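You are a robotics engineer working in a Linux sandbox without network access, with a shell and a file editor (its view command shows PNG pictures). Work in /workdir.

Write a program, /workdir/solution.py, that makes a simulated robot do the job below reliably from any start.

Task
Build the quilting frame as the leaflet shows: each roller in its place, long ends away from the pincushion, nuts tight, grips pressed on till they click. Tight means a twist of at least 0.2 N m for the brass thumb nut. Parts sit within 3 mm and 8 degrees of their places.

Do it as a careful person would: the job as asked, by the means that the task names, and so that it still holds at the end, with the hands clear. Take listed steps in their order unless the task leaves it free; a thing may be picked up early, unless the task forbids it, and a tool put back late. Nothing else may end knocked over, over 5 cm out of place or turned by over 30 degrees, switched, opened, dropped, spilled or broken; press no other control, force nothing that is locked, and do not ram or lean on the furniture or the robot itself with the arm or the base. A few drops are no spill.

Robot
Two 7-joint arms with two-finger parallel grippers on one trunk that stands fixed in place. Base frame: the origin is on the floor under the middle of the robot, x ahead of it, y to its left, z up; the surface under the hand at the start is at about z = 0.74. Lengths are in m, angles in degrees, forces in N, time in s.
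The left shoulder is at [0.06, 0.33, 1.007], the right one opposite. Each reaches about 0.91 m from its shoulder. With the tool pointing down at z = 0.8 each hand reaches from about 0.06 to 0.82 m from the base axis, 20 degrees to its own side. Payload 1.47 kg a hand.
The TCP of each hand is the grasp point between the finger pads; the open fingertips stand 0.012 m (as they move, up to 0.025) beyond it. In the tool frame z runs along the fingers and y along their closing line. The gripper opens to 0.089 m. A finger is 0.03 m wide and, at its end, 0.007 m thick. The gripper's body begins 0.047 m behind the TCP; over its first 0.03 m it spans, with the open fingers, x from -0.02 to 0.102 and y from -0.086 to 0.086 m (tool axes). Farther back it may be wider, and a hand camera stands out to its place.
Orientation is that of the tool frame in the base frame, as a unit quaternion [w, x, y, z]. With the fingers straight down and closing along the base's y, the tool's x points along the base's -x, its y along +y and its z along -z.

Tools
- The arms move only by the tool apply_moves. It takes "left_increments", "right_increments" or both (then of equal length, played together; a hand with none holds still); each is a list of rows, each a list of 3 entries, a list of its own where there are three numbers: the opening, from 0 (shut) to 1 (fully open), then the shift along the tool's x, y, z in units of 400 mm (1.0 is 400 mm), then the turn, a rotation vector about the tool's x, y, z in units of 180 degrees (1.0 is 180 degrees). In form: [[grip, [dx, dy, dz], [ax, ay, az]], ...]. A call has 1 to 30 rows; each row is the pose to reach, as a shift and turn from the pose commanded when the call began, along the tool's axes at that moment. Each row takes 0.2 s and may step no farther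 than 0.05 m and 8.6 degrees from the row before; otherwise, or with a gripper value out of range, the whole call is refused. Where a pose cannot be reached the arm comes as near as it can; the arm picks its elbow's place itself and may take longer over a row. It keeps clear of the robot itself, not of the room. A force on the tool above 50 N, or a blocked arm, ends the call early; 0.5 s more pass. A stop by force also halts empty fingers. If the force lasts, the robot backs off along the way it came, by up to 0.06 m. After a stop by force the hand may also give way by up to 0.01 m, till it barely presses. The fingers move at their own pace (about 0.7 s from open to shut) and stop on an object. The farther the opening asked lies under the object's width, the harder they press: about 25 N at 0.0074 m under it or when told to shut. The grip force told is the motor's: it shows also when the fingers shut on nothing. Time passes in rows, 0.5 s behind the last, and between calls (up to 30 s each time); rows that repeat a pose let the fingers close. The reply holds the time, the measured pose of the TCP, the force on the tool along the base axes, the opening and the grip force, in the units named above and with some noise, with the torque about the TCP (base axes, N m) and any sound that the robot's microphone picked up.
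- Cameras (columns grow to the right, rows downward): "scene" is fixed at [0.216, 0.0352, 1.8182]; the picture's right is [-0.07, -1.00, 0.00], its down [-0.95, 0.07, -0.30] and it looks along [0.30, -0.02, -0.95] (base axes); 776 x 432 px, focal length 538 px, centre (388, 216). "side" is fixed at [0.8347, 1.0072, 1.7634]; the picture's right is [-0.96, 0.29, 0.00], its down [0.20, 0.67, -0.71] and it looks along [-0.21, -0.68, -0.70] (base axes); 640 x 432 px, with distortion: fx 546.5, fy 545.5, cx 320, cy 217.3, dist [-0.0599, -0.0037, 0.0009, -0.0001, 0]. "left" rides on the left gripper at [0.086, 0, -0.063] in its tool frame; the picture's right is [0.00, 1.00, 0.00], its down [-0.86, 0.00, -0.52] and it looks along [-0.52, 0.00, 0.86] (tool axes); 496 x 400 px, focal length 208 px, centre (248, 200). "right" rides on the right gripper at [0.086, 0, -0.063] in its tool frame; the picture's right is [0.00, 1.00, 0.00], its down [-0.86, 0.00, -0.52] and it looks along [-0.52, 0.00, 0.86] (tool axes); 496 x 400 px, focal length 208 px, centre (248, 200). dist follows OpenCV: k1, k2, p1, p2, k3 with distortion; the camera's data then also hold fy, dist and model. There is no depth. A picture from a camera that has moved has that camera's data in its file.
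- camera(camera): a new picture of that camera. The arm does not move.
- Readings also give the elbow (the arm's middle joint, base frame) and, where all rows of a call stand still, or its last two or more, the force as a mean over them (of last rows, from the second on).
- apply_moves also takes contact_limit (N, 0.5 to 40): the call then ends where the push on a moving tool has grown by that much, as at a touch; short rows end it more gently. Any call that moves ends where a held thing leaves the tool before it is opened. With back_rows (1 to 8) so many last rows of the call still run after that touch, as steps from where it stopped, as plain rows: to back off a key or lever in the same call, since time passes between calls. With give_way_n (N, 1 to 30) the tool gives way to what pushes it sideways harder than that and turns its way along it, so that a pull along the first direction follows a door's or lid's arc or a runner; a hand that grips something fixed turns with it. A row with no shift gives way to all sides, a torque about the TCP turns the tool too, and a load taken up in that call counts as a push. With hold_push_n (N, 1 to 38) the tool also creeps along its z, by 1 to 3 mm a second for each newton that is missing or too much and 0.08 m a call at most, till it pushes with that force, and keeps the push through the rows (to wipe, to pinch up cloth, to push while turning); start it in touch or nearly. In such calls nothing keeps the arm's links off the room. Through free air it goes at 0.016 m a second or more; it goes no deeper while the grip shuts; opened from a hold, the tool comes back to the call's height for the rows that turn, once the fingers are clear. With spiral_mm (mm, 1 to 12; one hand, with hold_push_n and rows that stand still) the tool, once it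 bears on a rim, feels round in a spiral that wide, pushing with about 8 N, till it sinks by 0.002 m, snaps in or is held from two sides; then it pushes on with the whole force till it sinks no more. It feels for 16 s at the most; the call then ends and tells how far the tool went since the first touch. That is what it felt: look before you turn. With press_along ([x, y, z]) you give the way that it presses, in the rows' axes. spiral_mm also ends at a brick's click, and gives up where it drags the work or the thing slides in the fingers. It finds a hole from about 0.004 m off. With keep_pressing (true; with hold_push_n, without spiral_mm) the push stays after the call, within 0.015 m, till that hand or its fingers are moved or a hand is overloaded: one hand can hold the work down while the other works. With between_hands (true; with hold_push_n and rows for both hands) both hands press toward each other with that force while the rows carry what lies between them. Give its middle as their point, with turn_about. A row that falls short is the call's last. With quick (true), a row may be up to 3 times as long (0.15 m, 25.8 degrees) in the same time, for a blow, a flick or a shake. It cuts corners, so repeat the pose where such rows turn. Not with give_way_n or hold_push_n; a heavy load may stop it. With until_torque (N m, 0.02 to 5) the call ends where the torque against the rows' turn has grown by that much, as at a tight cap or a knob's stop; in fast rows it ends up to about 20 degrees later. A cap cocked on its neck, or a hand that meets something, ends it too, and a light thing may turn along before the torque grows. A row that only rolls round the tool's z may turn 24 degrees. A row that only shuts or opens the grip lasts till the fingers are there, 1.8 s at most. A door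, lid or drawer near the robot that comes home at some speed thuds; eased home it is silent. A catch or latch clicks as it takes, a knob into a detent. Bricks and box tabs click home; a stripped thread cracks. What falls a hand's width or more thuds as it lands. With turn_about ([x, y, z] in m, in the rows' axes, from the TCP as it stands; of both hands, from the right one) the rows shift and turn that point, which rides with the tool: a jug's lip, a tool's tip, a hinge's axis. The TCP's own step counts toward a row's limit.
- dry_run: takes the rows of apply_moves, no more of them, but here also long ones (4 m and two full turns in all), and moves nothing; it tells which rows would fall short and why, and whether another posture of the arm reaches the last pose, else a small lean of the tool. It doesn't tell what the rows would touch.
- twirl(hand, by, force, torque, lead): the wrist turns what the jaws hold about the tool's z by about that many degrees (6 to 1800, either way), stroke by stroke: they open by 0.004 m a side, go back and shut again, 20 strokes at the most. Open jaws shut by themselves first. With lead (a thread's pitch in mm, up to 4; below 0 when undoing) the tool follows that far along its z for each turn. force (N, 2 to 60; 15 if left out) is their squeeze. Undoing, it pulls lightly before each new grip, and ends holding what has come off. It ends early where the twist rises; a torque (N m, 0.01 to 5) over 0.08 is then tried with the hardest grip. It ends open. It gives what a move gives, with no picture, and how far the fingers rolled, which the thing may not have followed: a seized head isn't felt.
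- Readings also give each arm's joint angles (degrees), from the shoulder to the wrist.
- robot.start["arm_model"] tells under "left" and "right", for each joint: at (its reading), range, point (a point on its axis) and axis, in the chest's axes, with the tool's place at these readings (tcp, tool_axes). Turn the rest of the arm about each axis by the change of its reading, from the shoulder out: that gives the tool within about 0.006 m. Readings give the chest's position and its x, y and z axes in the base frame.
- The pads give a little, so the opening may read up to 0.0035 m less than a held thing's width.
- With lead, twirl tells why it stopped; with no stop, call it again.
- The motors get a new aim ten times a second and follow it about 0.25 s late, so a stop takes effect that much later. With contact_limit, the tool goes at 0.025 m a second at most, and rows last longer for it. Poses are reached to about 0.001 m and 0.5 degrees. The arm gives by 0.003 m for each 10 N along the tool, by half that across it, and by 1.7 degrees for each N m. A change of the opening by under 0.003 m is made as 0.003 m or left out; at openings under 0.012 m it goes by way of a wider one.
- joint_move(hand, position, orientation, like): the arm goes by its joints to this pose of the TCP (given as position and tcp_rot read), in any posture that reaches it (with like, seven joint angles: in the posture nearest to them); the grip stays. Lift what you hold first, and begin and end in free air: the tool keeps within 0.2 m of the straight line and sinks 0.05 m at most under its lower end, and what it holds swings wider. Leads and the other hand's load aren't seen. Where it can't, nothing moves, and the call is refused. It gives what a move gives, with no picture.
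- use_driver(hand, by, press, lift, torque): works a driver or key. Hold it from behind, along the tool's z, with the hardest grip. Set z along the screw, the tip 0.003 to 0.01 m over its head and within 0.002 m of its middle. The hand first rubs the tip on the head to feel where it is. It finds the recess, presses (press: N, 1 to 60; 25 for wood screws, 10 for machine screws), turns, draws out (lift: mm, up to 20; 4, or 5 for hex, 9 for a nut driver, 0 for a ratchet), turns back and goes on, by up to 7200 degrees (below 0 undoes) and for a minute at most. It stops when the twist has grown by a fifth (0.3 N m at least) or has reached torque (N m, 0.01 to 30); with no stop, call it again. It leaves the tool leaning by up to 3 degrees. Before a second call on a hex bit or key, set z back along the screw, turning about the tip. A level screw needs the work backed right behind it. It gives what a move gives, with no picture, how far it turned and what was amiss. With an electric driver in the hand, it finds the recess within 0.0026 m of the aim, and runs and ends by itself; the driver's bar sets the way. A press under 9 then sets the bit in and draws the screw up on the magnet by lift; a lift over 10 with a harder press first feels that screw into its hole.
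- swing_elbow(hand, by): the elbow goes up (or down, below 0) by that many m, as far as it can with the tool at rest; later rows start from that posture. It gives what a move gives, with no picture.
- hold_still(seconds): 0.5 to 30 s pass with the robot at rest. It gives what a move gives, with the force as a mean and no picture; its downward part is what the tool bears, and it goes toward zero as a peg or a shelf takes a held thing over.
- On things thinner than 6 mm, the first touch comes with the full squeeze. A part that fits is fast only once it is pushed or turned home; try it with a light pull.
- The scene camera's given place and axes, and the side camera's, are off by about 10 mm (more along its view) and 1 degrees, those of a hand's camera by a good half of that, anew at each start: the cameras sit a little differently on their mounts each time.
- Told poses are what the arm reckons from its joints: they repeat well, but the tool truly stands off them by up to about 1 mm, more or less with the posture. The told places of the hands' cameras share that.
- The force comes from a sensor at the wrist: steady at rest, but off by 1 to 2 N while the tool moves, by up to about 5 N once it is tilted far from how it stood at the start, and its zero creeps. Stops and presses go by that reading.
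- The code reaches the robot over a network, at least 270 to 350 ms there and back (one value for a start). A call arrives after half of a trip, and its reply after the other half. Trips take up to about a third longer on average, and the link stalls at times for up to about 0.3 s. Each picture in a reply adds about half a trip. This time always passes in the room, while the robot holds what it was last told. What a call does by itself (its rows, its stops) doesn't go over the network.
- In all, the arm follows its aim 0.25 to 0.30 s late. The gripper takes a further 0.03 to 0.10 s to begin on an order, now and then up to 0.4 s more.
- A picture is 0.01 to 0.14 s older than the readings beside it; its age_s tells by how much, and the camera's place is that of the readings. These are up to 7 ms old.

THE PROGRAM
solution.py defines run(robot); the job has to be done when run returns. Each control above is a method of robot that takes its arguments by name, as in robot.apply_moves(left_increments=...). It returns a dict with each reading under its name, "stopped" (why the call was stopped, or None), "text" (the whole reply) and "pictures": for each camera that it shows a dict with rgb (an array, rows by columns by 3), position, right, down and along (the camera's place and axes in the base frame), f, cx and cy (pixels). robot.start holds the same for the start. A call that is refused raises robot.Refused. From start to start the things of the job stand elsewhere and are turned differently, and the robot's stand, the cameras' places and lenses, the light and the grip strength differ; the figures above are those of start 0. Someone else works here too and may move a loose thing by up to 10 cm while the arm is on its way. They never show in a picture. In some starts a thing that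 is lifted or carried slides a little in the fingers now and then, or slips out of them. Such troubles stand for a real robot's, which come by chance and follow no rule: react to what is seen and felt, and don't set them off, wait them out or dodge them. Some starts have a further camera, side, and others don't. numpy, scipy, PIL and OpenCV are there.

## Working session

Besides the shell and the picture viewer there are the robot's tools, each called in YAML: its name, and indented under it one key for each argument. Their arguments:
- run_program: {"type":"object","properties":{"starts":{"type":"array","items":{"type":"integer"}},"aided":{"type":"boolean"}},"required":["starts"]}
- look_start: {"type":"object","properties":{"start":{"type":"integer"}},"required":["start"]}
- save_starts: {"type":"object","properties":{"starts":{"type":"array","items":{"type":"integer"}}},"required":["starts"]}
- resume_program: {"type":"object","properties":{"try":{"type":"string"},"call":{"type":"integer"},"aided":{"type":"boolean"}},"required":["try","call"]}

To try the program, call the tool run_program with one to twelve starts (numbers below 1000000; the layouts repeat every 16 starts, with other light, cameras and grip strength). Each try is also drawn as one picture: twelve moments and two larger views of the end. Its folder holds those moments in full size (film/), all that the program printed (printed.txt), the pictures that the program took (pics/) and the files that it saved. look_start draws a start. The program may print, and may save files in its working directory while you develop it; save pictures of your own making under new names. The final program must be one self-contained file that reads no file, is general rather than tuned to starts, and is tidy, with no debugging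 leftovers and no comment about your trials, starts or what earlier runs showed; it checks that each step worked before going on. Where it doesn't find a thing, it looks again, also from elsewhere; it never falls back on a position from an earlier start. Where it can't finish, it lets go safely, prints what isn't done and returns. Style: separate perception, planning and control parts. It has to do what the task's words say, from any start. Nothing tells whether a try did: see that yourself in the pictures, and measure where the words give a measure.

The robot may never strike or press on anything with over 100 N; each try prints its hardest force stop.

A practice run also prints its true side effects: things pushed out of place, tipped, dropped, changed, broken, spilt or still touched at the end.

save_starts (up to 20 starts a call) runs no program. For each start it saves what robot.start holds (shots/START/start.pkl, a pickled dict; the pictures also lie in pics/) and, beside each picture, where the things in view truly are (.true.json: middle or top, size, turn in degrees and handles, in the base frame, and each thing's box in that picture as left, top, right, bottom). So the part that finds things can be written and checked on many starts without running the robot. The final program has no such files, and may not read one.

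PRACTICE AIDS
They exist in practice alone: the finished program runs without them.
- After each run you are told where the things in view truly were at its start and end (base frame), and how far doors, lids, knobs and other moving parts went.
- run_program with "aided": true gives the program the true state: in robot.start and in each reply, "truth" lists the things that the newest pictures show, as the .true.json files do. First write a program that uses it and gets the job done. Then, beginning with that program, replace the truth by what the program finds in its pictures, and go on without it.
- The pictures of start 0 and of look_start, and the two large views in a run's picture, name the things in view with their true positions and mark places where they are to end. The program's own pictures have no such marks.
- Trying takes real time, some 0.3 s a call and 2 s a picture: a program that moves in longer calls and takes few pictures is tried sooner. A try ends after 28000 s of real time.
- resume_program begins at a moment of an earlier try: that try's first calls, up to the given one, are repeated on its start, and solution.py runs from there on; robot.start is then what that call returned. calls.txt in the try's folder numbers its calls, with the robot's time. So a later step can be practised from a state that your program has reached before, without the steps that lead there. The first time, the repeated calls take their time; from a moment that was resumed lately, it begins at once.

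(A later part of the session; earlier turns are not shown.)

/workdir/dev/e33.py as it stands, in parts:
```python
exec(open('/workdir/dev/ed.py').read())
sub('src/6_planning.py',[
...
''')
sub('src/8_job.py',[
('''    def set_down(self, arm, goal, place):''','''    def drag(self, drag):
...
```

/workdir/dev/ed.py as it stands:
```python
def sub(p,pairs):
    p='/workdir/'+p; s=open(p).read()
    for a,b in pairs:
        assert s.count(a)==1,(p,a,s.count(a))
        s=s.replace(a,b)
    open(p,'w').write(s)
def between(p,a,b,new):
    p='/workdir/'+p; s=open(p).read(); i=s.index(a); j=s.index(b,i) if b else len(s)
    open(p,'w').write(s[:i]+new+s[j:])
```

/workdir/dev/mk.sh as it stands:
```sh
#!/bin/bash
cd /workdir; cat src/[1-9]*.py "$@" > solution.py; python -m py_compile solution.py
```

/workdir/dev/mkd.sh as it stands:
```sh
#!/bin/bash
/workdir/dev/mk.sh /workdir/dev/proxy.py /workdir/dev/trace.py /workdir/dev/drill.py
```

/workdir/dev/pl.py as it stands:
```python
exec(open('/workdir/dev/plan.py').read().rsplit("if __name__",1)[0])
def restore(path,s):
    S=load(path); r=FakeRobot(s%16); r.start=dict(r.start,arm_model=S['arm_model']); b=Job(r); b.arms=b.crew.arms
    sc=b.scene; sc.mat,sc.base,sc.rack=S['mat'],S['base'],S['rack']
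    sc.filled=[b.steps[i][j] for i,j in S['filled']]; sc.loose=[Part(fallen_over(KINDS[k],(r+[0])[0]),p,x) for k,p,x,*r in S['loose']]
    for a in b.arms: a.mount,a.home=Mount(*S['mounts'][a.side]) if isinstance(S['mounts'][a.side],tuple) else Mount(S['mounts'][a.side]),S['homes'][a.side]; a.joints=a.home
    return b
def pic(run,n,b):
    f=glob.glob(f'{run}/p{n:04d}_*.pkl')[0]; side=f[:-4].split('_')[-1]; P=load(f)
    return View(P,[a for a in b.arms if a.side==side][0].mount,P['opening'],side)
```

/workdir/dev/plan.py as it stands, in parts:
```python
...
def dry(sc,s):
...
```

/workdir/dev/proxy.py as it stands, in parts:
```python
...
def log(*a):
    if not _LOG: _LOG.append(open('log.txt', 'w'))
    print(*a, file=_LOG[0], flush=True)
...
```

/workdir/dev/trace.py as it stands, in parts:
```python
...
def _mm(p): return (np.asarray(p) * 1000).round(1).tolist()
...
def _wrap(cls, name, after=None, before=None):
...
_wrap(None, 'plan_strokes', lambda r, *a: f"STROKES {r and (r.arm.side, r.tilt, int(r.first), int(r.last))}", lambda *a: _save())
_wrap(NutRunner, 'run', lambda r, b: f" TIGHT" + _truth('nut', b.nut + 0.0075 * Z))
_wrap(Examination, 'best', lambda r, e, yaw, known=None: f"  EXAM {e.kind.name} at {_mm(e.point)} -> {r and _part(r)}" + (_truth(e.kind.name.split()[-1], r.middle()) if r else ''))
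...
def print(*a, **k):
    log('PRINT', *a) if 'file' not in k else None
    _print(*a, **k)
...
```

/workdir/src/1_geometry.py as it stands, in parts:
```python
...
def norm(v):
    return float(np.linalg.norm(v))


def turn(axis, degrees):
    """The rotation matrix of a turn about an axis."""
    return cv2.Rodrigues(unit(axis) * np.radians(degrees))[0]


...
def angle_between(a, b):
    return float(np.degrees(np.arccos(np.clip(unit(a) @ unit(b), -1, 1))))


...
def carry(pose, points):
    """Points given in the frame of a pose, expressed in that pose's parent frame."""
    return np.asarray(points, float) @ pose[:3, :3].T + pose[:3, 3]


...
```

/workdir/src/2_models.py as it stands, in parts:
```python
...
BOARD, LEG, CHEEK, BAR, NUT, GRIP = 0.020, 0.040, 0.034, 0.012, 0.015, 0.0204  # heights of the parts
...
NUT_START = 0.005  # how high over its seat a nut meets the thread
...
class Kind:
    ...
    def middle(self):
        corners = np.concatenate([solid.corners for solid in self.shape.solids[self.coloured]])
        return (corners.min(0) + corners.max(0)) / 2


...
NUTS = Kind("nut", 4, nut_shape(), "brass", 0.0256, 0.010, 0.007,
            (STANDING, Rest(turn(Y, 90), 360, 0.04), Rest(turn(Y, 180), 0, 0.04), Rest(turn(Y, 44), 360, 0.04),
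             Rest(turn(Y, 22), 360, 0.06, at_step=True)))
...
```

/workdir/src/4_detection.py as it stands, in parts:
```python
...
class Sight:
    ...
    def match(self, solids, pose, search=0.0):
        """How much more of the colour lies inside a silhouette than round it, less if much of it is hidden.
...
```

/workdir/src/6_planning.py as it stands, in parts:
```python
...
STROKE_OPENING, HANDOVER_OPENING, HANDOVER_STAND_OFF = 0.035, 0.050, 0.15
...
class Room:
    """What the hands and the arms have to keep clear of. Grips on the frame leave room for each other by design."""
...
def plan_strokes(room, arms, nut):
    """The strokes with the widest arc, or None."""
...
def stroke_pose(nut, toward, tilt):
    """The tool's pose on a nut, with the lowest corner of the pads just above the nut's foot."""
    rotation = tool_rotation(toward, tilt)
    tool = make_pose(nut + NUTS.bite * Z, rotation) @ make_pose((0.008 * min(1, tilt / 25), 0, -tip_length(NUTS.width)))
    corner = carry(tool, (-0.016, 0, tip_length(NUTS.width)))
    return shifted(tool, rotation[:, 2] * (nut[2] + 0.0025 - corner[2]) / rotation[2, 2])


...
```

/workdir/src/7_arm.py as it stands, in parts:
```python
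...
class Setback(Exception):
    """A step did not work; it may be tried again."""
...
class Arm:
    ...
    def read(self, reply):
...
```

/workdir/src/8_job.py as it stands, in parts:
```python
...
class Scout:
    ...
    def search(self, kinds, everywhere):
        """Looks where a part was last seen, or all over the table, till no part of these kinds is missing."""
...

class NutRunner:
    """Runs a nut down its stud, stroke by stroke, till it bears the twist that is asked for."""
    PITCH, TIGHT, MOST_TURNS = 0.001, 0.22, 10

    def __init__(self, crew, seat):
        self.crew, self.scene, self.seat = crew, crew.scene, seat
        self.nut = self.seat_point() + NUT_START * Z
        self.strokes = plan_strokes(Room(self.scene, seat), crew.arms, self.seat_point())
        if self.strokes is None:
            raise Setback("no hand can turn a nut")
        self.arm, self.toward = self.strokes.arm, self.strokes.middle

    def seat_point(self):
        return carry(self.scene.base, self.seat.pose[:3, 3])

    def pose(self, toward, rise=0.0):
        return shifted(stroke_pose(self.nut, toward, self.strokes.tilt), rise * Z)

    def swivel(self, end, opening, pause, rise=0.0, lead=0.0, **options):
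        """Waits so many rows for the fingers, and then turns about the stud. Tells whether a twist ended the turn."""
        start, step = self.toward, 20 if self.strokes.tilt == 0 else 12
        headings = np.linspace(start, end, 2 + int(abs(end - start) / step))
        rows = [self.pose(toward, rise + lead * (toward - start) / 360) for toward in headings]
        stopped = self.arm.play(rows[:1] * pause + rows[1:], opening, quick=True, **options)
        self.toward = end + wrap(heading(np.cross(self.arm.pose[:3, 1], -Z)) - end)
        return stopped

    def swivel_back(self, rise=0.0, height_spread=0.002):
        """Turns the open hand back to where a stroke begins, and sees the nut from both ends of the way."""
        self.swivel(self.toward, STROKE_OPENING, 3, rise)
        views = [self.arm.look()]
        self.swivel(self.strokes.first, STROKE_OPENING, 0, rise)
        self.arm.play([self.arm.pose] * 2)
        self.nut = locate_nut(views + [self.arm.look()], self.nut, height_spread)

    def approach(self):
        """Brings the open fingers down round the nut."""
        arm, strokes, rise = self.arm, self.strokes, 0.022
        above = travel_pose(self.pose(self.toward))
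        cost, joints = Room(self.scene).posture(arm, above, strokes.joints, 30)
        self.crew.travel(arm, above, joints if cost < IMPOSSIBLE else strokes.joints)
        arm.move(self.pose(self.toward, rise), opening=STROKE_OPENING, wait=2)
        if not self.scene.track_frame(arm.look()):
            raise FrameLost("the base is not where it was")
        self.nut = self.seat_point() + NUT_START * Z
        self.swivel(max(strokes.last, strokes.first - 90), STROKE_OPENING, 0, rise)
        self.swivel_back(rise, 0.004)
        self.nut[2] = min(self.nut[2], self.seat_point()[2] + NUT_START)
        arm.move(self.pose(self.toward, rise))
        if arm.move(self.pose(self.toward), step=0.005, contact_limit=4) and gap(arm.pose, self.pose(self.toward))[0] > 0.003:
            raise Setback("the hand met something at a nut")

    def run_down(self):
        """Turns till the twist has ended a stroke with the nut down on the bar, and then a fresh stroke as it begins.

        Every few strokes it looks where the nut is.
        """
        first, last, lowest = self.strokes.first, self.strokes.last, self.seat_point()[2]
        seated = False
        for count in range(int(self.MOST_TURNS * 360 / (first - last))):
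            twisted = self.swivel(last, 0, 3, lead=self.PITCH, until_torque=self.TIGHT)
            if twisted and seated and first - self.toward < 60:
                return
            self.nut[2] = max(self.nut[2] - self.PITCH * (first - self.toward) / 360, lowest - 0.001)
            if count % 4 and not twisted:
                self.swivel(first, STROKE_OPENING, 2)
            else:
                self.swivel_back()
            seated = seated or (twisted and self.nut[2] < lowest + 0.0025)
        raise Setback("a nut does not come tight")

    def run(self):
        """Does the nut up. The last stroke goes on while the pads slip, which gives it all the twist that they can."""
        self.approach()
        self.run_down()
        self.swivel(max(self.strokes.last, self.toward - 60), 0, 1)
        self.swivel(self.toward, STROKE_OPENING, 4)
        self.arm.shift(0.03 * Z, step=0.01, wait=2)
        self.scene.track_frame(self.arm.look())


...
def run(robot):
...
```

View /workdir/pics/t.png

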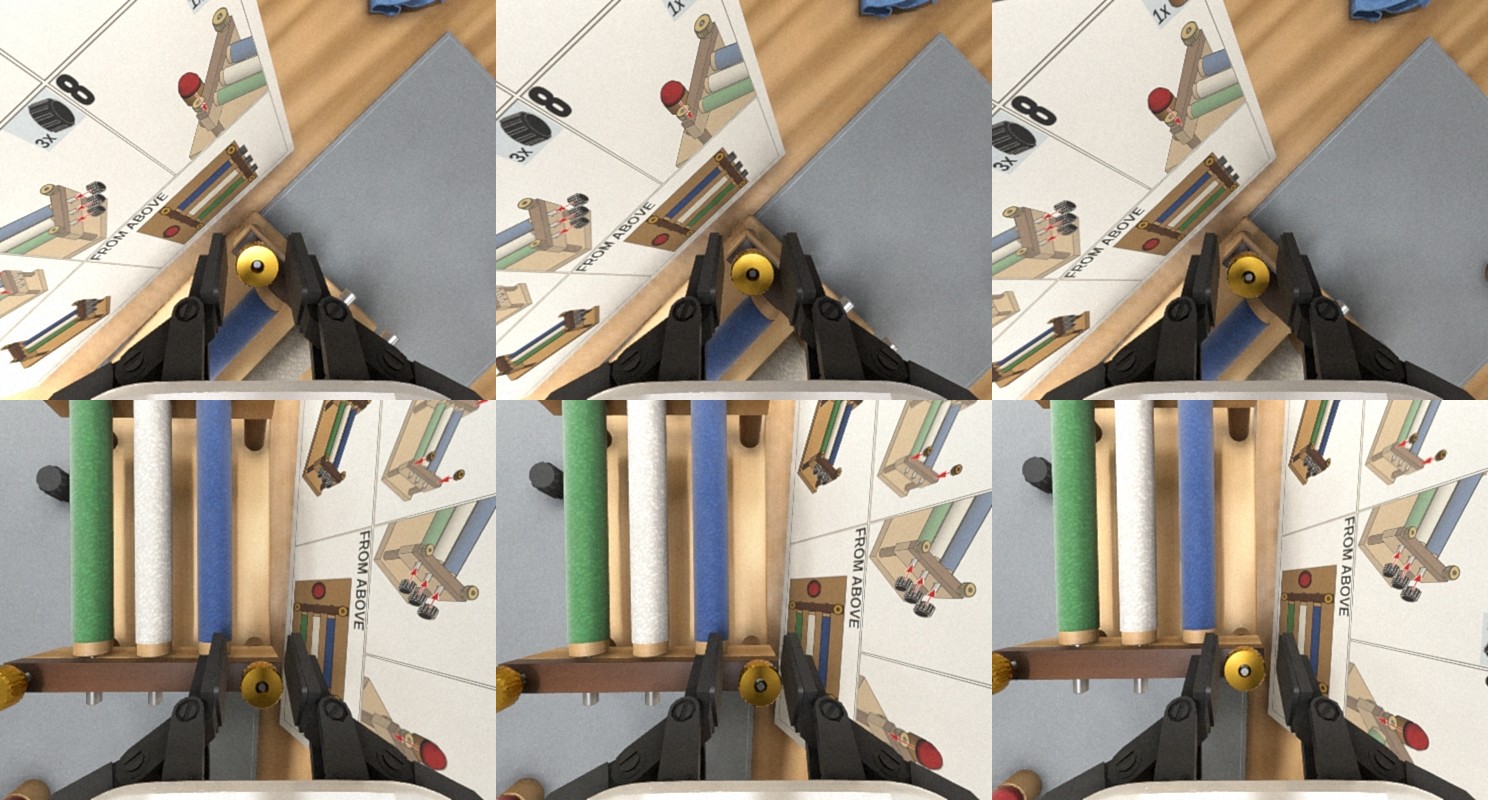

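```bash
cd /workdir && cat > dev/st2.py <<'EOF'
exec(open('/workdir/dev/lib.py').read())
import re
f,key=sys.argv[1],sys.argv[2]; on=False
for l in open(f'runs/{f}/log.txt'):
    if l.startswith('STROKES'):
        on=key in l
        if on: side,tilt,first,last=eval(l[8:].split('cpu')[0]); nut=None; print(l.strip())
    if not on: continue
    if l.startswith(' NUT'): nut=np.array(eval(re.search(r'(\[.*?\])',l).group(1)))/1000; print(l.strip()[:90])
    if l.startswith(' TIGHT'): break
    m=re.match(r'  #(\d+) t=(\S+) apply \w (\d+) .*?p=(\[.*?\]) o=(\S+).*?F=(\[.*?\]) T=(\[.*?\])',l)
    if m and nut is not None:
        n=int(m.group(3)); p=np.array(eval(m.group(4))); at_last='until' in l or n==4
        print(m.group(1),m.group(2),n,'last ' if at_last else 'first',(p-1000*stroke_pose(nut,last if at_last else first,tilt)[:3,3]).round(1),'o',m.group(5),m.group(6),m.group(7))
EOF
python3 dev/st2.py 028_start132 "40, 28" | head -60; python3 dev/st2.py 028_start201 "30, 92" | head -44
```

```text
STROKES ('left', 40, 28, -76)
NUT [784.2, -1.0, 853.3]  TRUTH-mine [-156.2, -0.0, 4.2] tilt 0 yaw -20.0
572 1174.1 1 first [-1.1 -0.  22.7] o 35.3 [0.6, 0.1, -1.5] [0.07, -0.07, 0.02]
573 1176.1 5 first [-0.3  0.2  0.4] o 35.3 [0.6, -0.3, -0.8] [0.08, -0.01, 0.05]
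574 1179.7 12 last  [-0.9 -0.2  0.2] o 25.2 [1.3, 0.3, -0.8] [-0.1, -0.01, 0.03]
575 1181.5 4 last  [-0.9 -0.2  0.2] o 35.3 [0.4, -0.3, -1.0] [-0.09, -0.02, 0.0]
577 1184.9 9 first [1.2 0.8 0.3] o 35.6 [0.3, -0.2, -1.6] [0.1, -0.1, 0.02]
578 1186.2 2 first [0.7 0.2 0.1] o 35.6 [0.7, -0.4, -1.2] [0.11, -0.04, 0.06]
NUT [783.4, -1.6, 854.1]  TRUTH-mine [-155.4, 0.6, 3.4] tilt 0 yaw -20.0
580 1190.7 12 last  [-0.5 -1.7 -0.9] o 25.9 [1.9, -2.3, -0.6] [-0.11, 0.01, -0.02]
581 1194.1 11 first [-0.1  0.5 -0.8] o 34.7 [0.3, -0.3, -1.6] [0.12, -0.1, 0.04]
582 1197.6 12 last  [-0.9 -1.7 -0.8] o 25.2 [1.3, -1.7, -0.9] [-0.05, 0.08, -0.01]
583 1201.0 11 first [-0.2 -0.  -0.6] o 35.3 [0.0, -0.2, -1.5] [0.11, -0.13, 0.02]
584 1204.5 12 last  [-1.3 -2.3 -1.1] o 25.9 [-1.6, -1.8, -0.6] [-0.13, -0.03, 0.0]
585 1208.6 11 first [-0.   0.1 -2.6] o 34.7 [0.5, -0.6, -0.9] [0.12, -0.03, 0.07]
586 1212.1 12 last  [-2.  -3.4 -2.8] o 25.2 [0.5, -3.3, -1.1] [-0.11, 0.05, -0.01]
587 1214.0 4 last  [-0.1  0.4 -2.5] o 35.3 [0.6, 0.1, -1.0] [-0.15, 0.01, -0.04]
589 1217.5 9 first [-0.1 -0.1 -0.7] o 35.3 [0.7, -0.1, -1.1] [0.05, -0.01, 0.03]
590 1219.0 2 first [-0.3 -0.2 -1.3] o 35.3 [0.5, 0.0, -1.0] [0.05, -0.04, 0.02]
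NUT [780.6, -3.1, 852.6]  TRUTH-mine [-155.6, 2.1, 4.9] tilt 0 yaw -21.0
592 1222.9 12 last  [-1.1 -2.6 -0.3] o 25.9 [1.4, -3.3, 0.1] [-0.09, 0.02, 0.0]
593 1226.1 11 first [0.5 0.1 0.7] o 34.7 [0.5, 0.0, -0.9] [0.05, -0.04, 0.02]
594 1229.7 12 last  [-1.2 -2.6  0.2] o 25.2 [0.8, -3.8, -0.9] [-0.06, 0.05, 0.02]
595 1233.2 11 first [-0.2  0.4 -0.1] o 35.3 [0.4, 0.0, -0.8] [0.04, -0.03, 0.01]
596 1236.9 12 last  [-1.  -2.5 -0.3] o 25.9 [1.4, -2.8, -0.7] [-0.13, -0.02, 0.02]
597 1240.1 11 first [ 0.4  0.7 -0.1] o 34.7 [0.5, 0.3, -1.0] [0.02, -0.05, -0.01]
598 1243.9 12 last  [-1.  -2.8 -0.3] o 25.2 [-0.5, -3.4, 0.0] [-0.21, -0.06, 0.04]
599 1245.8 4 last  [ 0.1  0.7 -1.4] o 35.3 [0.3, -0.3, -0.8] [-0.08, -0.02, 0.0]
601 1249.1 9 first [ 0.2 -0.1 -0.1] o 35.3 [0.4, -0.5, -1.1] [0.12, -0.07, 0.06]
602 1250.4 2 first [ 0.5 -0.5 -0.1] o 35.3 [0.3, 0.2, -0.9] [0.03, -0.05, 0.0]
NUT [778.9, -4.1, 852.0]  TRUTH-mine [-155.9, 3.1, 5.5] tilt 0 yaw -21.0
604 1254.2 12 last  [-1.4 -2.4  0. ] o 25.9 [0.9, -2.4, 0.1] [-0.3, -0.1, 0.02]
605 1257.5 11 first [0.2 0.2 0.3] o 34.7 [0.7, -0.4, -0.9] [0.1, -0.01, 0.07]
606 1261.1 12 last  [-1.8 -2.6 -0.5] o 25.2 [1.9, -3.6, -1.2] [-0.11, 0.04, -0.02]
607 1264.4 11 first [0.3 1.2 0.2] o 35.6 [1.3, 0.0, -0.7] [0.05, 0.03, 0.05]
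608 1267.9 12 last  [-1.8 -3.  -0.9] o 25.6 [-1.0, -3.3, -0.8] [-0.11, -0.04, 0.01]
609 1271.5 11 first [-0.4 -0.  -0.7] o 34.4 [0.3, 0.3, -0.6] [0.01, -0.05, -0.01]
610 1275.0 12 last  [-2.  -3.6 -1.4] o 25.6 [-1.6, -3.1, -1.0] [-0.16, -0.02, -0.01]
611 1276.8 4 last  [-0.2  0.1 -1.5] o 35.3 [0.3, 0.3, -0.9] [-0.15, -0.03, 0.0]
613 1280.2 9 first [ 0.5  0.8 -0.8] o 35.3 [-0.1, 0.0, -1.5] [0.07, -0.14, -0.01]
614 1281.5 2 first [ 0.2  0.4 -0.9] o 35.3 [0.3, 0.1, -1.1] [0.04, -0.07, 0.0]
NUT [776.0, -5.3, 850.6]  TRUTH-mine [-156.0, 4.3, 6.9] tilt 0 yaw -22.0
616 1285.3 12 last  [-1.5 -2.9 -0.1] o 25.6 [1.6, -3.0, -1.6] [-0.22, -0.02, 0.03]
617 1288.6 11 first [-0.3  0.6  0.6] o 35.6 [0.7, 0.1, -1.0] [0.05, -0.03, 0.02]
618 1292.3 12 last  [-1.6 -2.6  0. ] o 25.6 [1.9, -3.0, -0.9] [-0.19, 0.03, -0.03]
619 1295.5 11 first [0.4 0.7 0.5] o 34.7 [0.0, 0.1, -1.3] [0.05, -0.13, -0.02]
620 1299.0 12 last  [-1.7 -2.8 -0.3] o 25.2 [0.9, -3.1, -0.7] [-0.1, 0.02, 0.02]
621 1302.3 11 first [0.4 0.5 2. ] o 35.3 [0.5, -0.3, -0.8] [0.08, -0.04, 0.04]
622 1306.2 12 last  [-1.7 -3.2 -1. ] o 25.9 [0.3, -3.8, -0.9] [-0.13, -0.11, 0.07]
623 1308.1 4 last  [-0.3 -0.1  0.2] o 34.7 [0.1, -0.1, -0.6] [-0.08, -0.04, 0.02]
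625 1311.2 9 first [0.7 0.3 0.6] o 34.7 [0.6, 0.4, -1.1] [0.01, -0.04, -0.02]
626 1312.5 2 first [ 0.4 -0.   0.4] o 34.7 [0.1, 0.3, -1.0] [0.02, -0.09, -0.02]
NUT [773.5, -6.9, 849.6]  TRUTH-mine [-155.5, 5.9, 7.9] tilt 0 yaw -22.0
628 1316.7 12 last  [-0.8 -3.2  1.1] o 25.2 [-0.2, -3.3, -0.1] [-0.15, -0.02, 0.01]
629 1320.6 11 first [ 0.5 -0.3  2.8] o 35.3 [0.2, -0.1, -1.4] [0.08, -0.11, 0.01]
630 1324.3 12 last  [-1.3 -2.7  1.9] o 25.9 [-2.1, -1.6, -0.9] [-0.16, -0.11, -0.03]
631 1327.7 11 first [ 0.1 -0.1  2.2] o 34.7 [0.0, 0.5, -1.2] [0.01, -0.11, -0.04]
632 1331.6 12 last  [-1.4 -3.3  2.1] o 25.2 [-1.9, -1.9, -0.4] [-0.3, -0.04, 0.02]
633 1335.7 11 first [0.2 0.4 1.2] o 35.3 [0.1, -0.2, -0.9] [0.07, -0.07, 0.02]
634 1339.1 12 last  [-1.7 -3.2  0.5] o 25.6 [0.1, -3.4, -1.0] [-0.23, 0.02, 0.02]
STROKES ('right', 30, 92, -52)
NUT [735.0, -49.5, 858.2]  TRUTH-mine [-156.0, -2.5, -0.7] tilt 0 yaw -39.0
515 989.1 1 first [ 0.3 -0.  20. ] o 35.3 [-1.1, 0.2, 0.8] [-0.14, -0.12, -0.09]
516 991.0 5 first [ 0.2  0.1 -1. ] o 35.3 [-1.0, 0.2, 0.8] [-0.13, -0.13, -0.1]
517 995.2 16 last  [-0.1 -1.1 -2.4] o 25.6 [-2.7, -1.9, 0.7] [0.09, -0.08, 0.01]
518 997.0 4 last  [ 0.   0.7 -1.9] o 35.6 [-1.2, 0.0, 0.8] [0.06, -0.13, 0.06]
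520 1001.1 13 first [-0.  -0.7 -1.5] o 35.6 [-1.3, 0.3, 0.8] [-0.13, -0.15, -0.11]
521 1002.4 2 first [ 0.1 -0.7 -1.5] o 35.6 [-1.3, 0.2, 0.8] [-0.12, -0.16, -0.11]
NUT [734.4, -50.1, 855.4]  TRUTH-mine [-155.4, -1.9, 2.1] tilt 0 yaw -39.0
523 1006.9 16 last  [ 0.3 -0.5  0.6] o 25.2 [-2.6, 0.0, 2.8] [0.04, -0.06, 0.06]
524 1011.2 15 first [-0.1 -0.1 -0.2] o 35.3 [-1.3, 0.2, 1.1] [-0.15, -0.15, -0.12]
525 1015.4 16 last  [-0.1 -1.2 -1.4] o 25.6 [-2.4, -1.7, 1.2] [0.05, -0.08, 0.03]
526 1019.6 15 first [-0.1  0.4 -0.7] o 34.6 [-1.0, 0.6, 0.9] [-0.18, -0.13, -0.09]
527 1023.8 16 last  [ 0.3 -1.7 -1.9] o 25.9 [-3.3, -2.4, 0.7] [0.04, -0.04, 0.04]
528 1028.1 15 first [ 0.8 -0.2 -0.8] o 34.9 [-1.5, -0.1, 1.0] [-0.12, -0.17, -0.13]
529 1032.3 16 last  [ 0.5 -2.8 -1.7] o 25.9 [-2.5, -2.5, 1.0] [0.04, -0.04, 0.07]
530 1034.2 4 last  [ 0.1 -0.4 -1.5] o 34.9 [-1.3, 0.1, 0.5] [0.03, -0.13, 0.06]
532 1038.3 13 first [ 0.1 -0.2 -2.3] o 34.9 [-1.5, 0.1, 0.7] [-0.13, -0.18, -0.13]
533 1039.5 2 first [ 0.1 -0.3 -1.3] o 34.9 [-1.4, 0.2, 0.9] [-0.15, -0.17, -0.13]
NUT [734.0, -51.4, 854.3]  TRUTH-mine [-156.0, -1.6, 3.2] tilt 0 yaw -39.0
535 1044.8 16 last  [-0.1 -2.1 -0.9] o 25.2 [-4.1, -2.4, 1.4] [0.07, -0.05, 0.03]
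536 1049.0 15 first [-0.2  0.1 -1. ] o 35.3 [-1.4, 0.1, 0.4] [-0.09, -0.16, -0.13]
537 1053.3 16 last  [ 0.2 -1.8 -1. ] o 25.2 [-2.5, -2.2, 0.7] [-0.02, -0.12, 0.07]
538 1057.7 15 first [ 0.1 -0.2 -0.9] o 35.3 [-1.4, 0.1, 0.6] [-0.1, -0.17, -0.14]
539 1061.9 16 last  [ 0.  -2.4 -1.5] o 25.6 [-3.0, -2.8, 1.0] [0.08, -0.12, 0.06]
540 1066.0 15 first [-0.2  0.9 -0.4] o 34.6 [-1.3, 0.1, 1.0] [-0.12, -0.17, -0.12]
541 1070.4 16 last  [ 0.4 -3.1 -2.1] o 25.9 [-2.0, -3.8, 1.7] [0.04, -0.07, 0.08]
542 1072.2 4 last  [-0.3 -0.1 -1.9] o 34.9 [-1.4, 0.0, 0.9] [0.06, -0.13, 0.05]
544 1076.3 13 first [ 0.3 -0.4 -1.2] o 34.9 [-1.8, 0.2, 0.9] [-0.13, -0.21, -0.15]
545 1077.6 2 first [ 0.3 -0.2 -0.9] o 34.9 [-1.5, 0.0, 0.8] [-0.11, -0.17, -0.12]
NUT [733.0, -53.0, 851.9]  TRUTH-mine [-155.0, -1.0, 5.6] tilt 0 yaw -39.0
547 1082.5 16 last  [ 0.2 -2.1  0.7] o 25.6 [-2.1, -3.0, 3.1] [0.06, -0.14, 0.07]
548 1086.7 15 first [ 0.1 -0.3 -0.6] o 34.9 [-1.6, 0.1, 0.5] [-0.1, -0.18, -0.14]
549 1091.0 16 last  [ 0.1 -1.6 -1.1] o 25.2 [-3.5, -2.0, 1.4] [-0.02, -0.12, 0.07]
550 1095.2 15 first [-0.  -0.4 -1. ] o 35.3 [-1.8, 0.2, 0.6] [-0.11, -0.21, -0.16]
551 1099.5 16 last  [ 0.1 -1.9 -1.7] o 25.2 [-3.6, -2.0, 1.1] [0.15, -0.07, 0.08]
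552 1103.7 15 first [-0.2 -0.2 -0.5] o 35.3 [-1.5, 0.3, 0.8] [-0.16, -0.18, -0.13]
553 1108.0 16 last  [ 0.1 -2.6 -1.3] o 25.6 [-3.2, -2.6, 1.6] [-0.01, -0.1, 0.08]
554 1110.1 4 last  [ 0.1 -0.7 -1.5] o 34.6 [-1.5, 0.2, 0.7] [0.04, -0.17, 0.07]
556 1114.0 13 first [ 0.7 -0.   0.2] o 34.6 [-1.6, 0.2, 0.8] [-0.12, -0.18, -0.14]
557 1115.2 2 first [ 0.7 -0.1 -0.2] o 34.6 [-1.7, 0.3, 0.9] [-0.14, -0.19, -0.15]
NUT [732.1, -54.5, 850.7]  TRUTH-mine [-155.1, -0.5, 6.8] tilt 0 yaw -40.0
559 1119.7 16 last  [ 0.1 -2.7 -0.3] o 25.9 [-3.6, -2.8, 1.9] [0.03, -0.07, 0.06]
560 1123.8 15 first [-0.2  0.2 -0.1] o 34.9 [-1.8, 0.5, 0.4] [-0.13, -0.21, -0.15]
```

```bash
cd /workdir && python3 - <<'EOF'
exec(open('/workdir/dev/ed.py').read())
between('src/8_job.py','class NutRunner:','    def swivel(self, end','''class NutRunner:
    """Runs a nut down its stud, stroke by stroke, till it bears the twist that is asked for."""
    PITCH, TIGHT, MOST_TURNS = 0.001, 0.22, 10

    def __init__(self, crew, seat):
        self.crew, self.scene, self.seat = crew, crew.scene, seat
        self.nut = self.seat_point() + NUT_START * Z  # as seen
        self.felt = np.zeros(3)  # how far aside from there the stud is felt to be
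        self.strokes = plan_strokes(Room(self.scene, seat), crew.arms, self.seat_point())
        if self.strokes is None:
            raise Setback("no hand can turn a nut")
        self.arm, self.toward = self.strokes.arm, self.strokes.middle

    def seat_point(self):
        return carry(self.scene.base, self.seat.pose[:3, 3])

    def pose(self, toward, rise=0.0):
        """The pads stay down by the bar: from there they reach the nut all along its way."""
        axis = np.r_[self.nut[:2], self.seat_point()[2] + self.PITCH / 2 + rise] + self.felt
        return stroke_pose(axis, toward, self.strokes.tilt)

''')
between('src/8_job.py','    def run_down(self):','    def run(self):\n        """Does the nut up.','''    def stroke(self):
        """Turns the nut once. If that draws the hand aside, it did not turn about the stud, and the next stroke does better."""
        twisted = self.swivel(self.strokes.last, 0, 3, lead=self.PITCH, until_torque=self.TIGHT)
        begin, end = (turn(Z, toward) @ X for toward in (self.strokes.first, self.toward))
        aside = (self.arm.tcp - self.arm.pose[:3, 3]) @ (begin - end) / max(1, norm(begin - end) ** 2)
        self.felt = np.clip(self.felt + 0.6 * aside * begin, -0.004, 0.004)
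        return twisted, self.strokes.first - self.toward

    def run_down(self):
        """Turns till the twist has ended a stroke with the nut down on the bar, and then a fresh stroke as it begins.

        Every few strokes it looks where the nut is.
        """
        lowest, turns, seated = self.seat_point()[2], 0, False
        for count in range(int(self.MOST_TURNS * 360 / (self.strokes.first - self.strokes.last))):
            twisted, angle = self.stroke()
            if twisted and seated and angle < 60:
                return
            turns += angle / 360
            self.nut[2] = max(self.nut[2] - self.PITCH * angle / 360, lowest)
            if count % 4 and not twisted:
                self.swivel(self.strokes.first, STROKE_OPENING, 2)
            else:
                self.swivel_back()
            seated |= twisted and (self.nut[2] < lowest + 0.0025 or turns * self.PITCH > NUT_START)
        raise Setback("a nut does not come tight")

''')
sub('src/8_job.py',[("arm, strokes, rise = self.arm, self.strokes, 0.022","arm, strokes, rise = self.arm, self.strokes, 0.026")])
sub('dev/trace.py',[("""_wrap(NutRunner, 'run', lambda r, b: f" TIGHT" +""","""_wrap(NutRunner, 'stroke', lambda r, b: f"  STROKE {r[0]} {r[1]:.0f} felt {_mm(b.felt[:2])}")\n_wrap(NutRunner, 'run', lambda r, b: f" TIGHT" +""")])
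EOF
sed -n '/^class Examination/,/^class Scene/p' src/4_detection.py; grep -n "STILL_THERE\|^[A-Z_, ]* = " src/4_detection.py
```

```text
class Examination:
    """Compares some views with the ways in which a kind of part may lie near a point."""

    def __init__(self, scene, views, kind, point, others):
        self.scene, self.views, self.kind, self.point = scene, views, kind, point
        self.sights = [scene.sight(view, kind, others) for view in views]
        near = [part for part in others if norm(part.middle() - point) < 0.06 + 0.1 * (kind.long + part.kind.long)]
        self.hiding = scene.fixtures() + [(part.kind.shape, part.pose) for part in near]

    def settled(self, kind, rest, yaw, point):
        """The pose in which a part rests with its middle on the first view's ray through a point."""
        eye, rotation = self.views[0].eye, turn(Z, yaw) @ rest.rotation
        offsets = (np.r_[kind.shape.corners(), kind.shape.edges[::3, 0]] - kind.middle) @ rotation.T
        for _ in range(2):
            ground = self.scene.ground(point + offsets, -0.004)
            if not kind.long:  # too short to lean on the board
                ground = np.minimum(ground, max(MAT, self.scene.ground(point)))
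            z = (ground - offsets[:, 2]).max() + rest.lift
            point = eye + (point - eye) * (z - eye[2]) / (point[2] - eye[2])
        return make_pose(point - rotation @ kind.middle, rotation)

    def guess(self, rest, yaw):
        """The part at a pose where its silhouette covers its colour, scored by how well it does."""
        view, kind = self.views[0], fallen_over(self.kind, rest.roll)
        solids, pose = kind.shape.solids[kind.coloured], self.settled(kind, rest, yaw, self.point)
        score, shift = self.sights[0].match(solids, pose, 0.012)
        middle = carry(pose, kind.middle)
        pose = self.settled(kind, rest, yaw, view.on_level(view.project(middle) + shift, middle[2]))
        return Part(kind, pose, np.mean([score] + [sight.match(solids, pose, 0.002)[0] for sight in self.sights[1:]]))

    def fitted(self, part, spread, handicap=0.0, least_match=0.0):
        """The part moved onto the pictures' edges, with its score; None if too little of it shows."""
        kind = part.kind
        fit = fit_shape(self.views, kind.shape, part.pose, spread, (4, 3, 2, 1.5, 1.5), others=self.hiding)
        match = np.mean([sight.match(kind.shape.solids[kind.coloured], fit.pose)[0] for sight in self.sights])
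        return Part(kind, fit.pose, (fit.support + max(match, least_match)) / 2 - handicap) if fit.count > 15 else None

    def confirm(self, part):
        """A part, fitted from where it is thought to lie. Its edges will do if a shadow spoils its colour."""
        level = np.abs(part.pose[2, :3]).max() > np.cos(np.radians(1.5))
        return self.fitted(part, ON_A_LEVEL if level else ASKEW, 0.02, 0.55)

    def as_resting(self, rest, guess):
        """A guess, fitted; None if what is seen rules that way of lying out."""
        kind = guess.kind
        uneven = not rest.lift and np.ptp(self.scene.ground(carry(guess.pose, kind.shape.solids[0].corners))) > 0
        if guess.score < 0.25 or (rest.at_step and not uneven):
            return None
        spread = PROPPED if rest.propped else ASKEW if uneven and (kind.long or rest.period) else ON_A_LEVEL
        part = self.fitted(guess, spread, rest.handicap)
        if part and rest.mark and fit_shape(self.views, rest.mark, part.pose, ON_A_LEVEL / 10, (2, 1.5)).support < 0.7:
            return None
        return None if part and rest.at_step and angle_between(part.pose[:3, 2], Z) < 13 else part

    def likeliest(self, rests, yaw, count):
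        """Fits of so many of the best guesses for some ways of lying."""
        step = 180 if self.kind.long else 22.5
        guesses = [(rest, self.guess(rest, yaw + angle)) for rest in rests for angle in np.arange(0, max(1, rest.period), step)]
        guesses.sort(key=lambda guess: -guess[1].score)
        return list(filter(None, (self.as_resting(*guess) for guess in guesses[:count])))

    def best(self, yaw, known=None):
        """The part as it fits the pictures best, or None."""
        found = [part for rest in self.kind.rests for part in self.likeliest([rest], yaw, 3)]
        if known:
            found += filter(None, [self.confirm(known)])
        if self.kind.long and found and max(part.score for part in found) < SURE:
            found += self.likeliest(propped_rests(self.kind), yaw, 6)
        return max(found, key=lambda part: part.score, default=None)


def best_views(views, points):
    """For each camera its one or two nearest views that show some points, the camera with the nearest first."""
    shown = sorted(((norm(v.eye - points.mean(0)) / share ** 2, k) for k, v in enumerate(views)
                    if (share := v.clear_of_hand(points).mean()) > 0.5))
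    by_camera = {}
    for _, k in shown:
        by_camera.setdefault(views[k].side, []).append(views[k])
    return [chosen[:2] for chosen in by_camera.values()]


def held_pose(view, held):
    """The pose of a held part in the tool's frame. It may have slid down or tipped between the pads.

    The fingers hide much of a small part, so its picture counts no more than where it was taken.
    """
    kind, pose, axes = held.kind, view.tool @ held.pose, view.tool[:3, :3]
    bite = carry(view.tool, (tip_length(kind.width) - kind.depth) * Z)
    down = -Z if axes[2, 2] < -0.7 else axes[:, 2]
    spread = np.array([0.0015, 0.0004, 0.0004, 0.3, 1.5, 0.3] if kind.long else [0.0005, 0.0003, 0.0001, 0.1, 0.1, 0.1])
    found = []
    for slide, tip in itertools.product((0, 0.004, 0.008, 0.013), (0, -5, 5, -11, 11) if kind.long else (0,)):
        start = shifted(turned(pose, turn(axes[:, 1], tip), bite), slide * down)
        fit = fit_shape([view], kind.shape, start, spread, (3, 2, 1.5, 1.5), axes)
        found.append((fit.support - 0.12 * bool(slide or tip), between(start, fit.pose, 1 if kind.long else 0.5)))
    return inverse(view.tool) @ max(found, key=lambda option: option[0])[1]


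def locate_nut(views, guess, height_spread):
    """The foot of a nut that sits on its stud."""
    fit = fit_shape(views, NUTS.shape, make_pose(guess), np.array([0.003, 0.003, height_spread, 0.1, 0.1, 0.1]), (5, 3, 2, 1.5, 1.5))
    return fit.pose[:3, 3] if fit.support > 0.4 else guess
151:ON_A_LEVEL = np.array([0.010, 0.010, 0.0005, 0.3, 0.3, 10])
152:ASKEW = np.array([0.010, 0.010, 0.003, 7, 7, 10])
153:PROPPED = np.array([0.010, 0.010, 0.010, 10, 7, 10])
154:STILL_THERE, FOUND, SURE = 0.5, 0.55, 0.78  # means of silhouette match and edge support
```

```bash
cd /workdir && dev/mkd.sh && (timeout 560 python3 dev/plan.py 0 1 2 3 4 5 6 7 > /tmp/p1.txt 2>&1 & timeout 560 python3 dev/plan.py 8 9 10 11 12 13 14 15 > /tmp/p2.txt 2>&1; wait); cat /tmp/p1.txt /tmp/p2.txt | python3 -c "
import sys,re
for l in sys.stdin:
    a=l.split(' | '); print(a[0][:22], len(a), [x for x in a if re.search('FAIL|NO |RELAY|strokes|pincu| R[0-9X]|c[1-9][0-9]\.',x)])
" | cut -c1-900
```

```text
Traceback (most recent 1 []
  File "/workdir/dev/p 1 []
    for s in map(int,s 1 []
                       1 []
  File "/workdir/dev/p 1 []
    V={n:View(load(f'{ 1 []
              ~~~~^^^^ 1 []
  File "<string>", lin 1 []
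FileNotFoundError: [Er 1 []
Traceback (most recent 1 []
  File "/workdir/dev/p 1 []
    for s in map(int,s 1 []
                       1 []
  File "/workdir/dev/p 1 []
    V={n:View(load(f'{ 1 []
         ~~~~^^^^^^^^^ 1 []
  File "<string>", lin 1 []
AttributeError: 'numpy 1 []<string>:4: SyntaxWarning: invalid escape sequence '\.'
```

```bash
cd /workdir && cat > dev/dry.py <<'EOF'
exec(open('/workdir/dev/pl.py').read())
runs={}
for f in sorted(glob.glob('runs/02[0168]_start*')):
    if glob.glob(f+'/s*.pkl'): runs[int(f.split('start')[1])%16]=f
for k in map(int,sys.argv[1:]):
    f=runs[k]; b=restore(sorted(glob.glob(f+'/s*.pkl'))[0],k); dry(b.scene,k)
EOF
cat > dev/dryf.py <<'EOF'
import sys,re
for l in sys.stdin:
    a=l.split(' | '); print(a[0][:18], len(a), '; '.join(x.strip() for x in a if re.search(r'FAIL|NO |RELAY|strokes|pincu| R[0-9X]|c[1-9][0-9]\.|bs[4-9]|Error',x)))
EOF
(timeout 570 python3 dev/dry.py 0 1 2 3 4 5 6 7 > /tmp/p1.txt 2>&1 & timeout 570 python3 dev/dry.py 8 9 10 11 12 13 14 15 > /tmp/p2.txt 2>&1; wait); cat /tmp/p1.txt /tmp/p2.txt | python3 dev/dryf.py | cut -c1-700
```

```text
0 [0.607 0.163] le 26 leg RELAY l h15 t-0 c1.2 > h-45 t1 c0.5 7s; nut RELAY r h0 t0 c0.9 > h45 t1 c0.6 4s; strokes l t0 48.0..-120.0; strokes l t0 72.0..-96.0; strokes l t0 -44..-188; strokes l t0 48.0..-120.0; grip r h45 t-24 c1.4 > h95 t66 c4.8 R121 bs0.8 1s; grip r h45 t-19 c1.0 > h95 t71 c5.7 R121 bs0.7 1s; grip RELAY r h15 t-14 c1.0 > h75 t-13 c0.7 6s; grip r h75 t-24 c1.4 > h95 t65 c4.8 R121 bs0.8 1s; pincu l h45 t-24 c3.7 > h95 t-24 c1.1 2s
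1 [0.558 0.088] le 26 bar r h0 t-15 c1.0 > h180 t-15 c1.6 R121 0s; bar RELAY r h-14 t-0 c0.6 > h0 t5 c0.7 1s; nut RELAY r h0 t-14 c1.0 > h60 t-14 c0.8 4s; strokes l t0 40.0..-128.0; strokes l t0 64.0..-104.0; strokes l t0 40.0..-128.0; strokes l t0 40.0..-128.0; grip r h45 t-24 c1.3 > h90 t66 c5.0 R121 bs1.1 1s; grip r h30 t-24 c1.6 > h90 t66 c4.9 R121 bs0.7 2s; grip RELAY l h-75 t-0 c0.8 > h-60 t0 c0.7 5s; grip r h90 t-24 c1.4 > h90 t66 c5.1 R121 bs0.7 1s; pincu l h-150 t-14 c1.1 > h90 t-14 c0.7 1s
2 [0.558 0.088] le 25 bar RELAY r h5 t20 c3.9 > h90 t21 c1.4 R121 1s; FAIL nut; strokes l t0 40.0..-128.0; strokes l t0 64.0..-104.0; strokes l t0 40.0..-128.0; strokes l t0 40.0..-128.0; grip r h120 t-24 c1.6 > h90 t66 c4.9 R121 bs0.7 1s; grip RELAY r h30 t-14 c1.4 > h75 t-14 c0.7 6s; pincu l h-150 t-14 c1.1 > h90 t-14 c0.7 1s
3 [0.656 0.088] le 27 bar RELAY r h25 t0 c1.9 > h-90 t4 c0.8 1s; nut RELAY r h-0 t10 c1.2 > h45 t10 c0.7 9s; nut RELAY l h-178 t-19 c13.7 > h105 t27 c1.4 4s; strokes l t0 40.0..-128.0; strokes l t0 64.0..-104.0; strokes r t15 92..-44; strokes l t0 48.0..-120.0; grip r h105 t-24 c1.6 > h90 t66 c4.8 R121 bs0.9 1s; grip r h-15 t-24 c1.3 > h90 t66 c4.8 R121 bs0.8 1s; grip RELAY r h-0 t0 c0.9 > h45 t0 c0.5 5s; grip r h45 t-24 c1.3 > h90 t66 c4.8 R121 bs0.7 1s; pincu l h180 t0 c1.2 > h90 t-0 c0.6 1s
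4 [0.707 0.137] le 28 bar RELAY r h38 t0 c0.6 > h-90 t-4 c1.1 1s; nut RELAY l h4 t20 c2.1 > h-75 t-9 c0.8 7s; nut RELAY l h-0 t-19 c1.0 > h-90 t-19 c1.0 6s; nut RELAY l h0 t-14 c0.9 > h-30 t-14 c0.6 3s; strokes l t15 52..-68; strokes l t0 72.0..-96.0; strokes l t40 28..-76; strokes l t0 48.0..-120.0; grip r h135 t-24 c1.7 > h90 t66 c5.0 R121 bs0.9 2s; grip r h-0 t70 c10.4 > h-90 t-20 c1.2 R121 bs0.8 4s; grip RELAY r h45 t0 c0.7 > h-0 t0 c0.5 5s; grip r h-30 t-24 c1.3 > h90 t65 c4.9 R121 bs1.4 1s; pincu l h180 t-14 c1.1 > h90 t-14 c0.9 1s
5 [0.557 0.087] le 24 nut r h-179 t-24 c11.0 > h45 t66 c3.8 1s; strokes l t0 -20..-188; strokes l t0 64.0..-104.0; strokes l t0 40.0..-128.0; strokes l t0 40.0..-128.0; grip r h15 t-24 c1.4 > h90 t66 c5.0 R121 bs1.2 1s; grip RELAY r h30 t-14 c1.3 > h75 t-14 c0.7 6s; pincu l h-135 t-14 c1.5 > h90 t-14 c0.7 1s
6 [0.557 0.138] le 27 cheek RELAY r h10 t-0 c0.5 > h90 t0 c1.1 1s; bar RELAY r h139 t0 c1.3 > h-0 t-12 c0.8 1s; nut RELAY l h-0 t-14 c1.7 > h-45 t-14 c1.0 9s; nut RELAY l h-15 t-0 c1.8 > h-60 t0 c0.8 6s; strokes l t0 40.0..-128.0; strokes l t0 72.0..-96.0; strokes l t0 40.0..-128.0; strokes l t0 40.0..-128.0; grip r h45 t-19 c1.3 > h90 t71 c7.3 R121 bs1.2 1s; pincu l h-15 t0 c1.1 > h90 t0 c0.5 1s
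7 [0.608 0.138] le 27 leg RELAY r h-0 t-24 c1.9 > h-60 t66 c5.5 5s; bar r h179 t30 c5.0 > h-0 t30 c2.0 R121 1s; nut RELAY l h-30 t-14 c1.4 > h-90 t-14 c0.8 7s; nut RELAY r h-180 t-14 c1.4 > h60 t-14 c0.8 4s; strokes l t0 40.0..-128.0; strokes l t0 72.0..-96.0; strokes l t0 48.0..-120.0; strokes l t0 48.0..-120.0; grip r h60 t-24 c1.3 > h90 t66 c5.2 R121 bs0.8 1s; grip r h60 t-19 c1.9 > h90 t71 c5.5 R121 bs0.8 2s; grip RELAY l h-45 t-0 c0.7 > h-30 t0 c0.6 5s; grip r h120 t-24 c1.5 > h90 t66 c5.0 R121 bs0.7 1s; pincu l h-60 t20 c1.2 > h-90 t20 c1.0 1s
8 [0.557 0.039] le 30 leg RELAY r h-175 t-24 c3.0 > h-60 t66 c5.3 5s; bar RELAY r h-179 t-0 c4.0 > h90 t1 c0.7 R121 1s; nut RELAY r h-0 t-14 c1.1 > h75 t-14 c0.8 6s; nut RELAY l h-60 t0 c0.9 > h-90 t-0 c0.6 5s; strokes l t0 48.0..-120.0; strokes l t0 56.0..-112.0; strokes r t0 120.0..-48.0; strokes l t0 32.0..-136.0; grip RELAY l h-75 t-0 c0.8 > h-45 t-0 c0.6 12s; grip r h45 t-24 c1.3 > h90 t66 c4.8 R121 bs0.7 1s; grip RELAY l h-45 t0 c0.7 > h-45 t0 c0.6 8s; grip r h45 t-24 c1.3 > h90 t66 c4.9 R121 bs0.7 1s; grip RELAY r h0 t-14 c1.0 > h45 t-13 c0.7 5s; grip r h75 t-24 c1.4 > h90 t66 c4.9 R121 bs0.8 1s; pincu l h-60 t20 c1.4 > h-90 t20 c0.9 1s
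9 [0.657 0.089] le 25 bar RELAY r h-16 t-0 c0.5 > h90 t-0 c0.6 1s; nut RELAY l h-0 t-14 c1.1 > h-75 t-14 c0.8 4s; strokes l t0 48.0..-120.0; strokes l t0 64.0..-104.0; strokes r t30 92..-52; strokes l t0 48.0..-120.0; grip r h30 t-24 c1.3 > h90 t66 c4.8 R121 bs0.9 1s; pincu l h-180 t0 c0.8 > h90 t0 c0.6 1s
10 [0.607 0.137] l 27 nut RELAY l h0 t0 c1.3 > h-0 t0 c0.8 9s; nut RELAY r h-2 t40 c3.9 > h-30 t-4 c0.7 4s; nut RELAY r h60 t-0 c2.2 > h60 t0 c0.5 4s; strokes l t0 40.0..-128.0; strokes l t0 72.0..-96.0; strokes r t0 120.0..-48.0; strokes l t0 48.0..-120.0; grip r h15 t-24 c1.4 > h90 t66 c5.6 R121 bs0.8 1s; grip r h15 t-24 c1.3 > h90 t66 c4.9 R121 bs0.7 1s; grip RELAY r h30 t-14 c0.9 > h105 t-14 c0.8 6s; grip r h105 t-19 c1.2 > h90 t71 c5.5 R121 bs0.8 1s; pincu l h180 t-14 c1.4 > h90 t-14 c0.7 1s
11 [0.557 0.038] l 26 leg RELAY r h90 t10 c0.8 > h120 t10 c0.8 7s; nut RELAY l h-45 t0 c0.9 > h-120 t-0 c0.7 6s; strokes l t0 48.0..-120.0; strokes l t0 56.0..-112.0; strokes r t0 120.0..-48.0; strokes l t0 32.0..-136.0; grip r h60 t-24 c1.3 > h90 t66 c4.8 R121 bs0.7 1s; grip r h75 t-24 c1.4 > h90 t66 c5.0 R121 bs0.7 1s; grip RELAY l h-90 t10 c0.8 > h-120 t10 c0.8 5s; grip r h45 t-24 c1.3 > h90 t66 c4.9 R121 bs0.8 1s; pincu l h-75 t10 c0.9 > h-90 t10 c0.8 1s
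12 [0.557 0.137] l 28 cheek RELAY r h9 t20 c1.1 > h-0 t20 c1.5 1s; bar RELAY r h8 t-15 c0.8 > h-0 t-15 c0.6 2s; bar RELAY r h-2 t10 c10.4 > h90 t10 c1.1 1s; nut RELAY l h-0 t-14 c1.8 > h-60 t-14 c1.0 4s; strokes l t0 40.0..-128.0; strokes l t0 72.0..-96.0; strokes l t0 40.0..-128.0; strokes l t0 48.0..-120.0; grip r h105 t-19 c1.6 > h90 t71 c7.3 R121 bs1.2 1s; grip r h15 t-24 c1.5 > h90 t66 c5.3 R121 bs0.7 2s; grip RELAY r h45 t-0 c0.8 > h105 t-0 c0.7 6s; pincu l h-150 t-14 c1.7 > h90 t-14 c0.7 1s
13 [0.667 0.074] l 29 leg RELAY r h45 t0 c0.8 > h30 t0 c0.5 7s; nut RELAY r h-8 t55 c7.2 > h75 t9 c0.6 7s; nut RELAY r h0 t10 c1.3 > h60 t10 c0.6 6s; nut RELAY r h-0 t10 c1.6 > h60 t10 c0.6 4s; strokes l t0 -28..-180; strokes l t0 64.0..-104.0; strokes r t30 92..-44; strokes l t0 48.0..-120.0; grip r h165 t-24 c1.7 > h92 t66 c4.9 R121 bs1.3 1s; grip RELAY r h15 t0 c0.9 > h30 t0 c0.5 7s; grip r h60 t-24 c1.4 > h92 t66 c4.8 R121 bs0.8 1s; grip RELAY r h-0 t-0 c0.9 > h30 t0 c0.5 4s; grip r h60 t-24 c1.4 > h92 t66 c4.8 R121 bs0.8 1s; pincu l h-60 t20 c1.3 > h-88 t20 c0.9 1s
14 [0.657 0.137] l 25 leg RELAY l h-0 t0 c0.9 > h-15 t1 c0.5 6s; strokes l t0 40.0..-128.0; strokes l t0 72.0..-96.0; strokes l t30 36..-92; strokes l t0 48.0..-120.0; grip r h-60 t-24 c1.5 > h90 t66 c6.2 R121 bs0.7 1s; grip r h90 t-24 c1.4 > h90 t66 c5.1 R121 bs0.8 1s; grip RELAY r h30 t0 c0.7 > h60 t0 c0.6 5s; pincu l h-180 t0 c1.2 > h90 t-0 c0.6 1s
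15 [0.607 0.139] l 28 leg RELAY l h-15 t-14 c1.2 > h-15 t-13 c0.6 7s; bar RELAY r h22 t0 c0.9 > h90 t5 c0.6 1s; nut RELAY l h15 t0 c1.3 > h-15 t1 c0.8 4s; strokes l t0 -20..-180; strokes l t0 72.0..-96.0; strokes l t0 -20..-188; strokes l t0 48.0..-120.0; grip RELAY r h-0 t0 c0.8 > h90 t-0 c0.6 7s; grip RELAY l h-0 t-0 c0.8 > h-60 t0 c0.6 5s; grip r h90 t-24 c1.4 > h90 t66 c5.0 R121 bs0.7 1s; pincu l h-165 t-19 c1.5 > h90 t-19 c0.9 1s
```

```bash
cd /workdir && grep '^2 ' /tmp/p1.txt | tr '|' '\n' | grep -i "nut"; python3 - <<'EOF'
exec(open('/workdir/dev/pl.py').read())
for f in sorted(glob.glob('runs/02[0168]_start*')):
    if int(f.split('start')[1])%16==2 and glob.glob(f+'/s*.pkl'):
        b=restore(sorted(glob.glob(f+'/s*.pkl'))[0],2); print(f,[(p.middle().round(3).tolist(),round(angle_between(p.pose[:3,2],Z))) for p in b.scene.loose if p.kind is NUTS])
EOF
(timeout 500 python3 dev/drops.py "range(0,300,2)" > /tmp/d1.txt 2>&1 & timeout 500 python3 dev/drops.py "range(1,300,2)" > /tmp/d2.txt 2>&1; wait); cat /tmp/d1.txt /tmp/d2.txt | wc -l; grep -h FAIL /tmp/d1.txt /tmp/d2.txt
```

```text
 nut l h0 t-14 c1.9 > h-90 t-14 c0.8 1s 
 nut r h90 t10 c0.8 > h60 t10 c0.8 1s 
 nut r h-0 t0 c0.8 > h75 t0 c0.3 1s 
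 FAIL nut 
runs/020_start900002 [([0.315, 0.286, 0.747], 0), ([0.318, 0.13, 0.748], 0), ([0.356, 0.215, 0.754], 0), ([0.353, 0.035, 0.753], 0)]
runs/021_start50 [([0.315, 0.286, 0.747], 0), ([0.318, 0.131, 0.747], 0), ([0.356, 0.215, 0.753], 0)]
262
```

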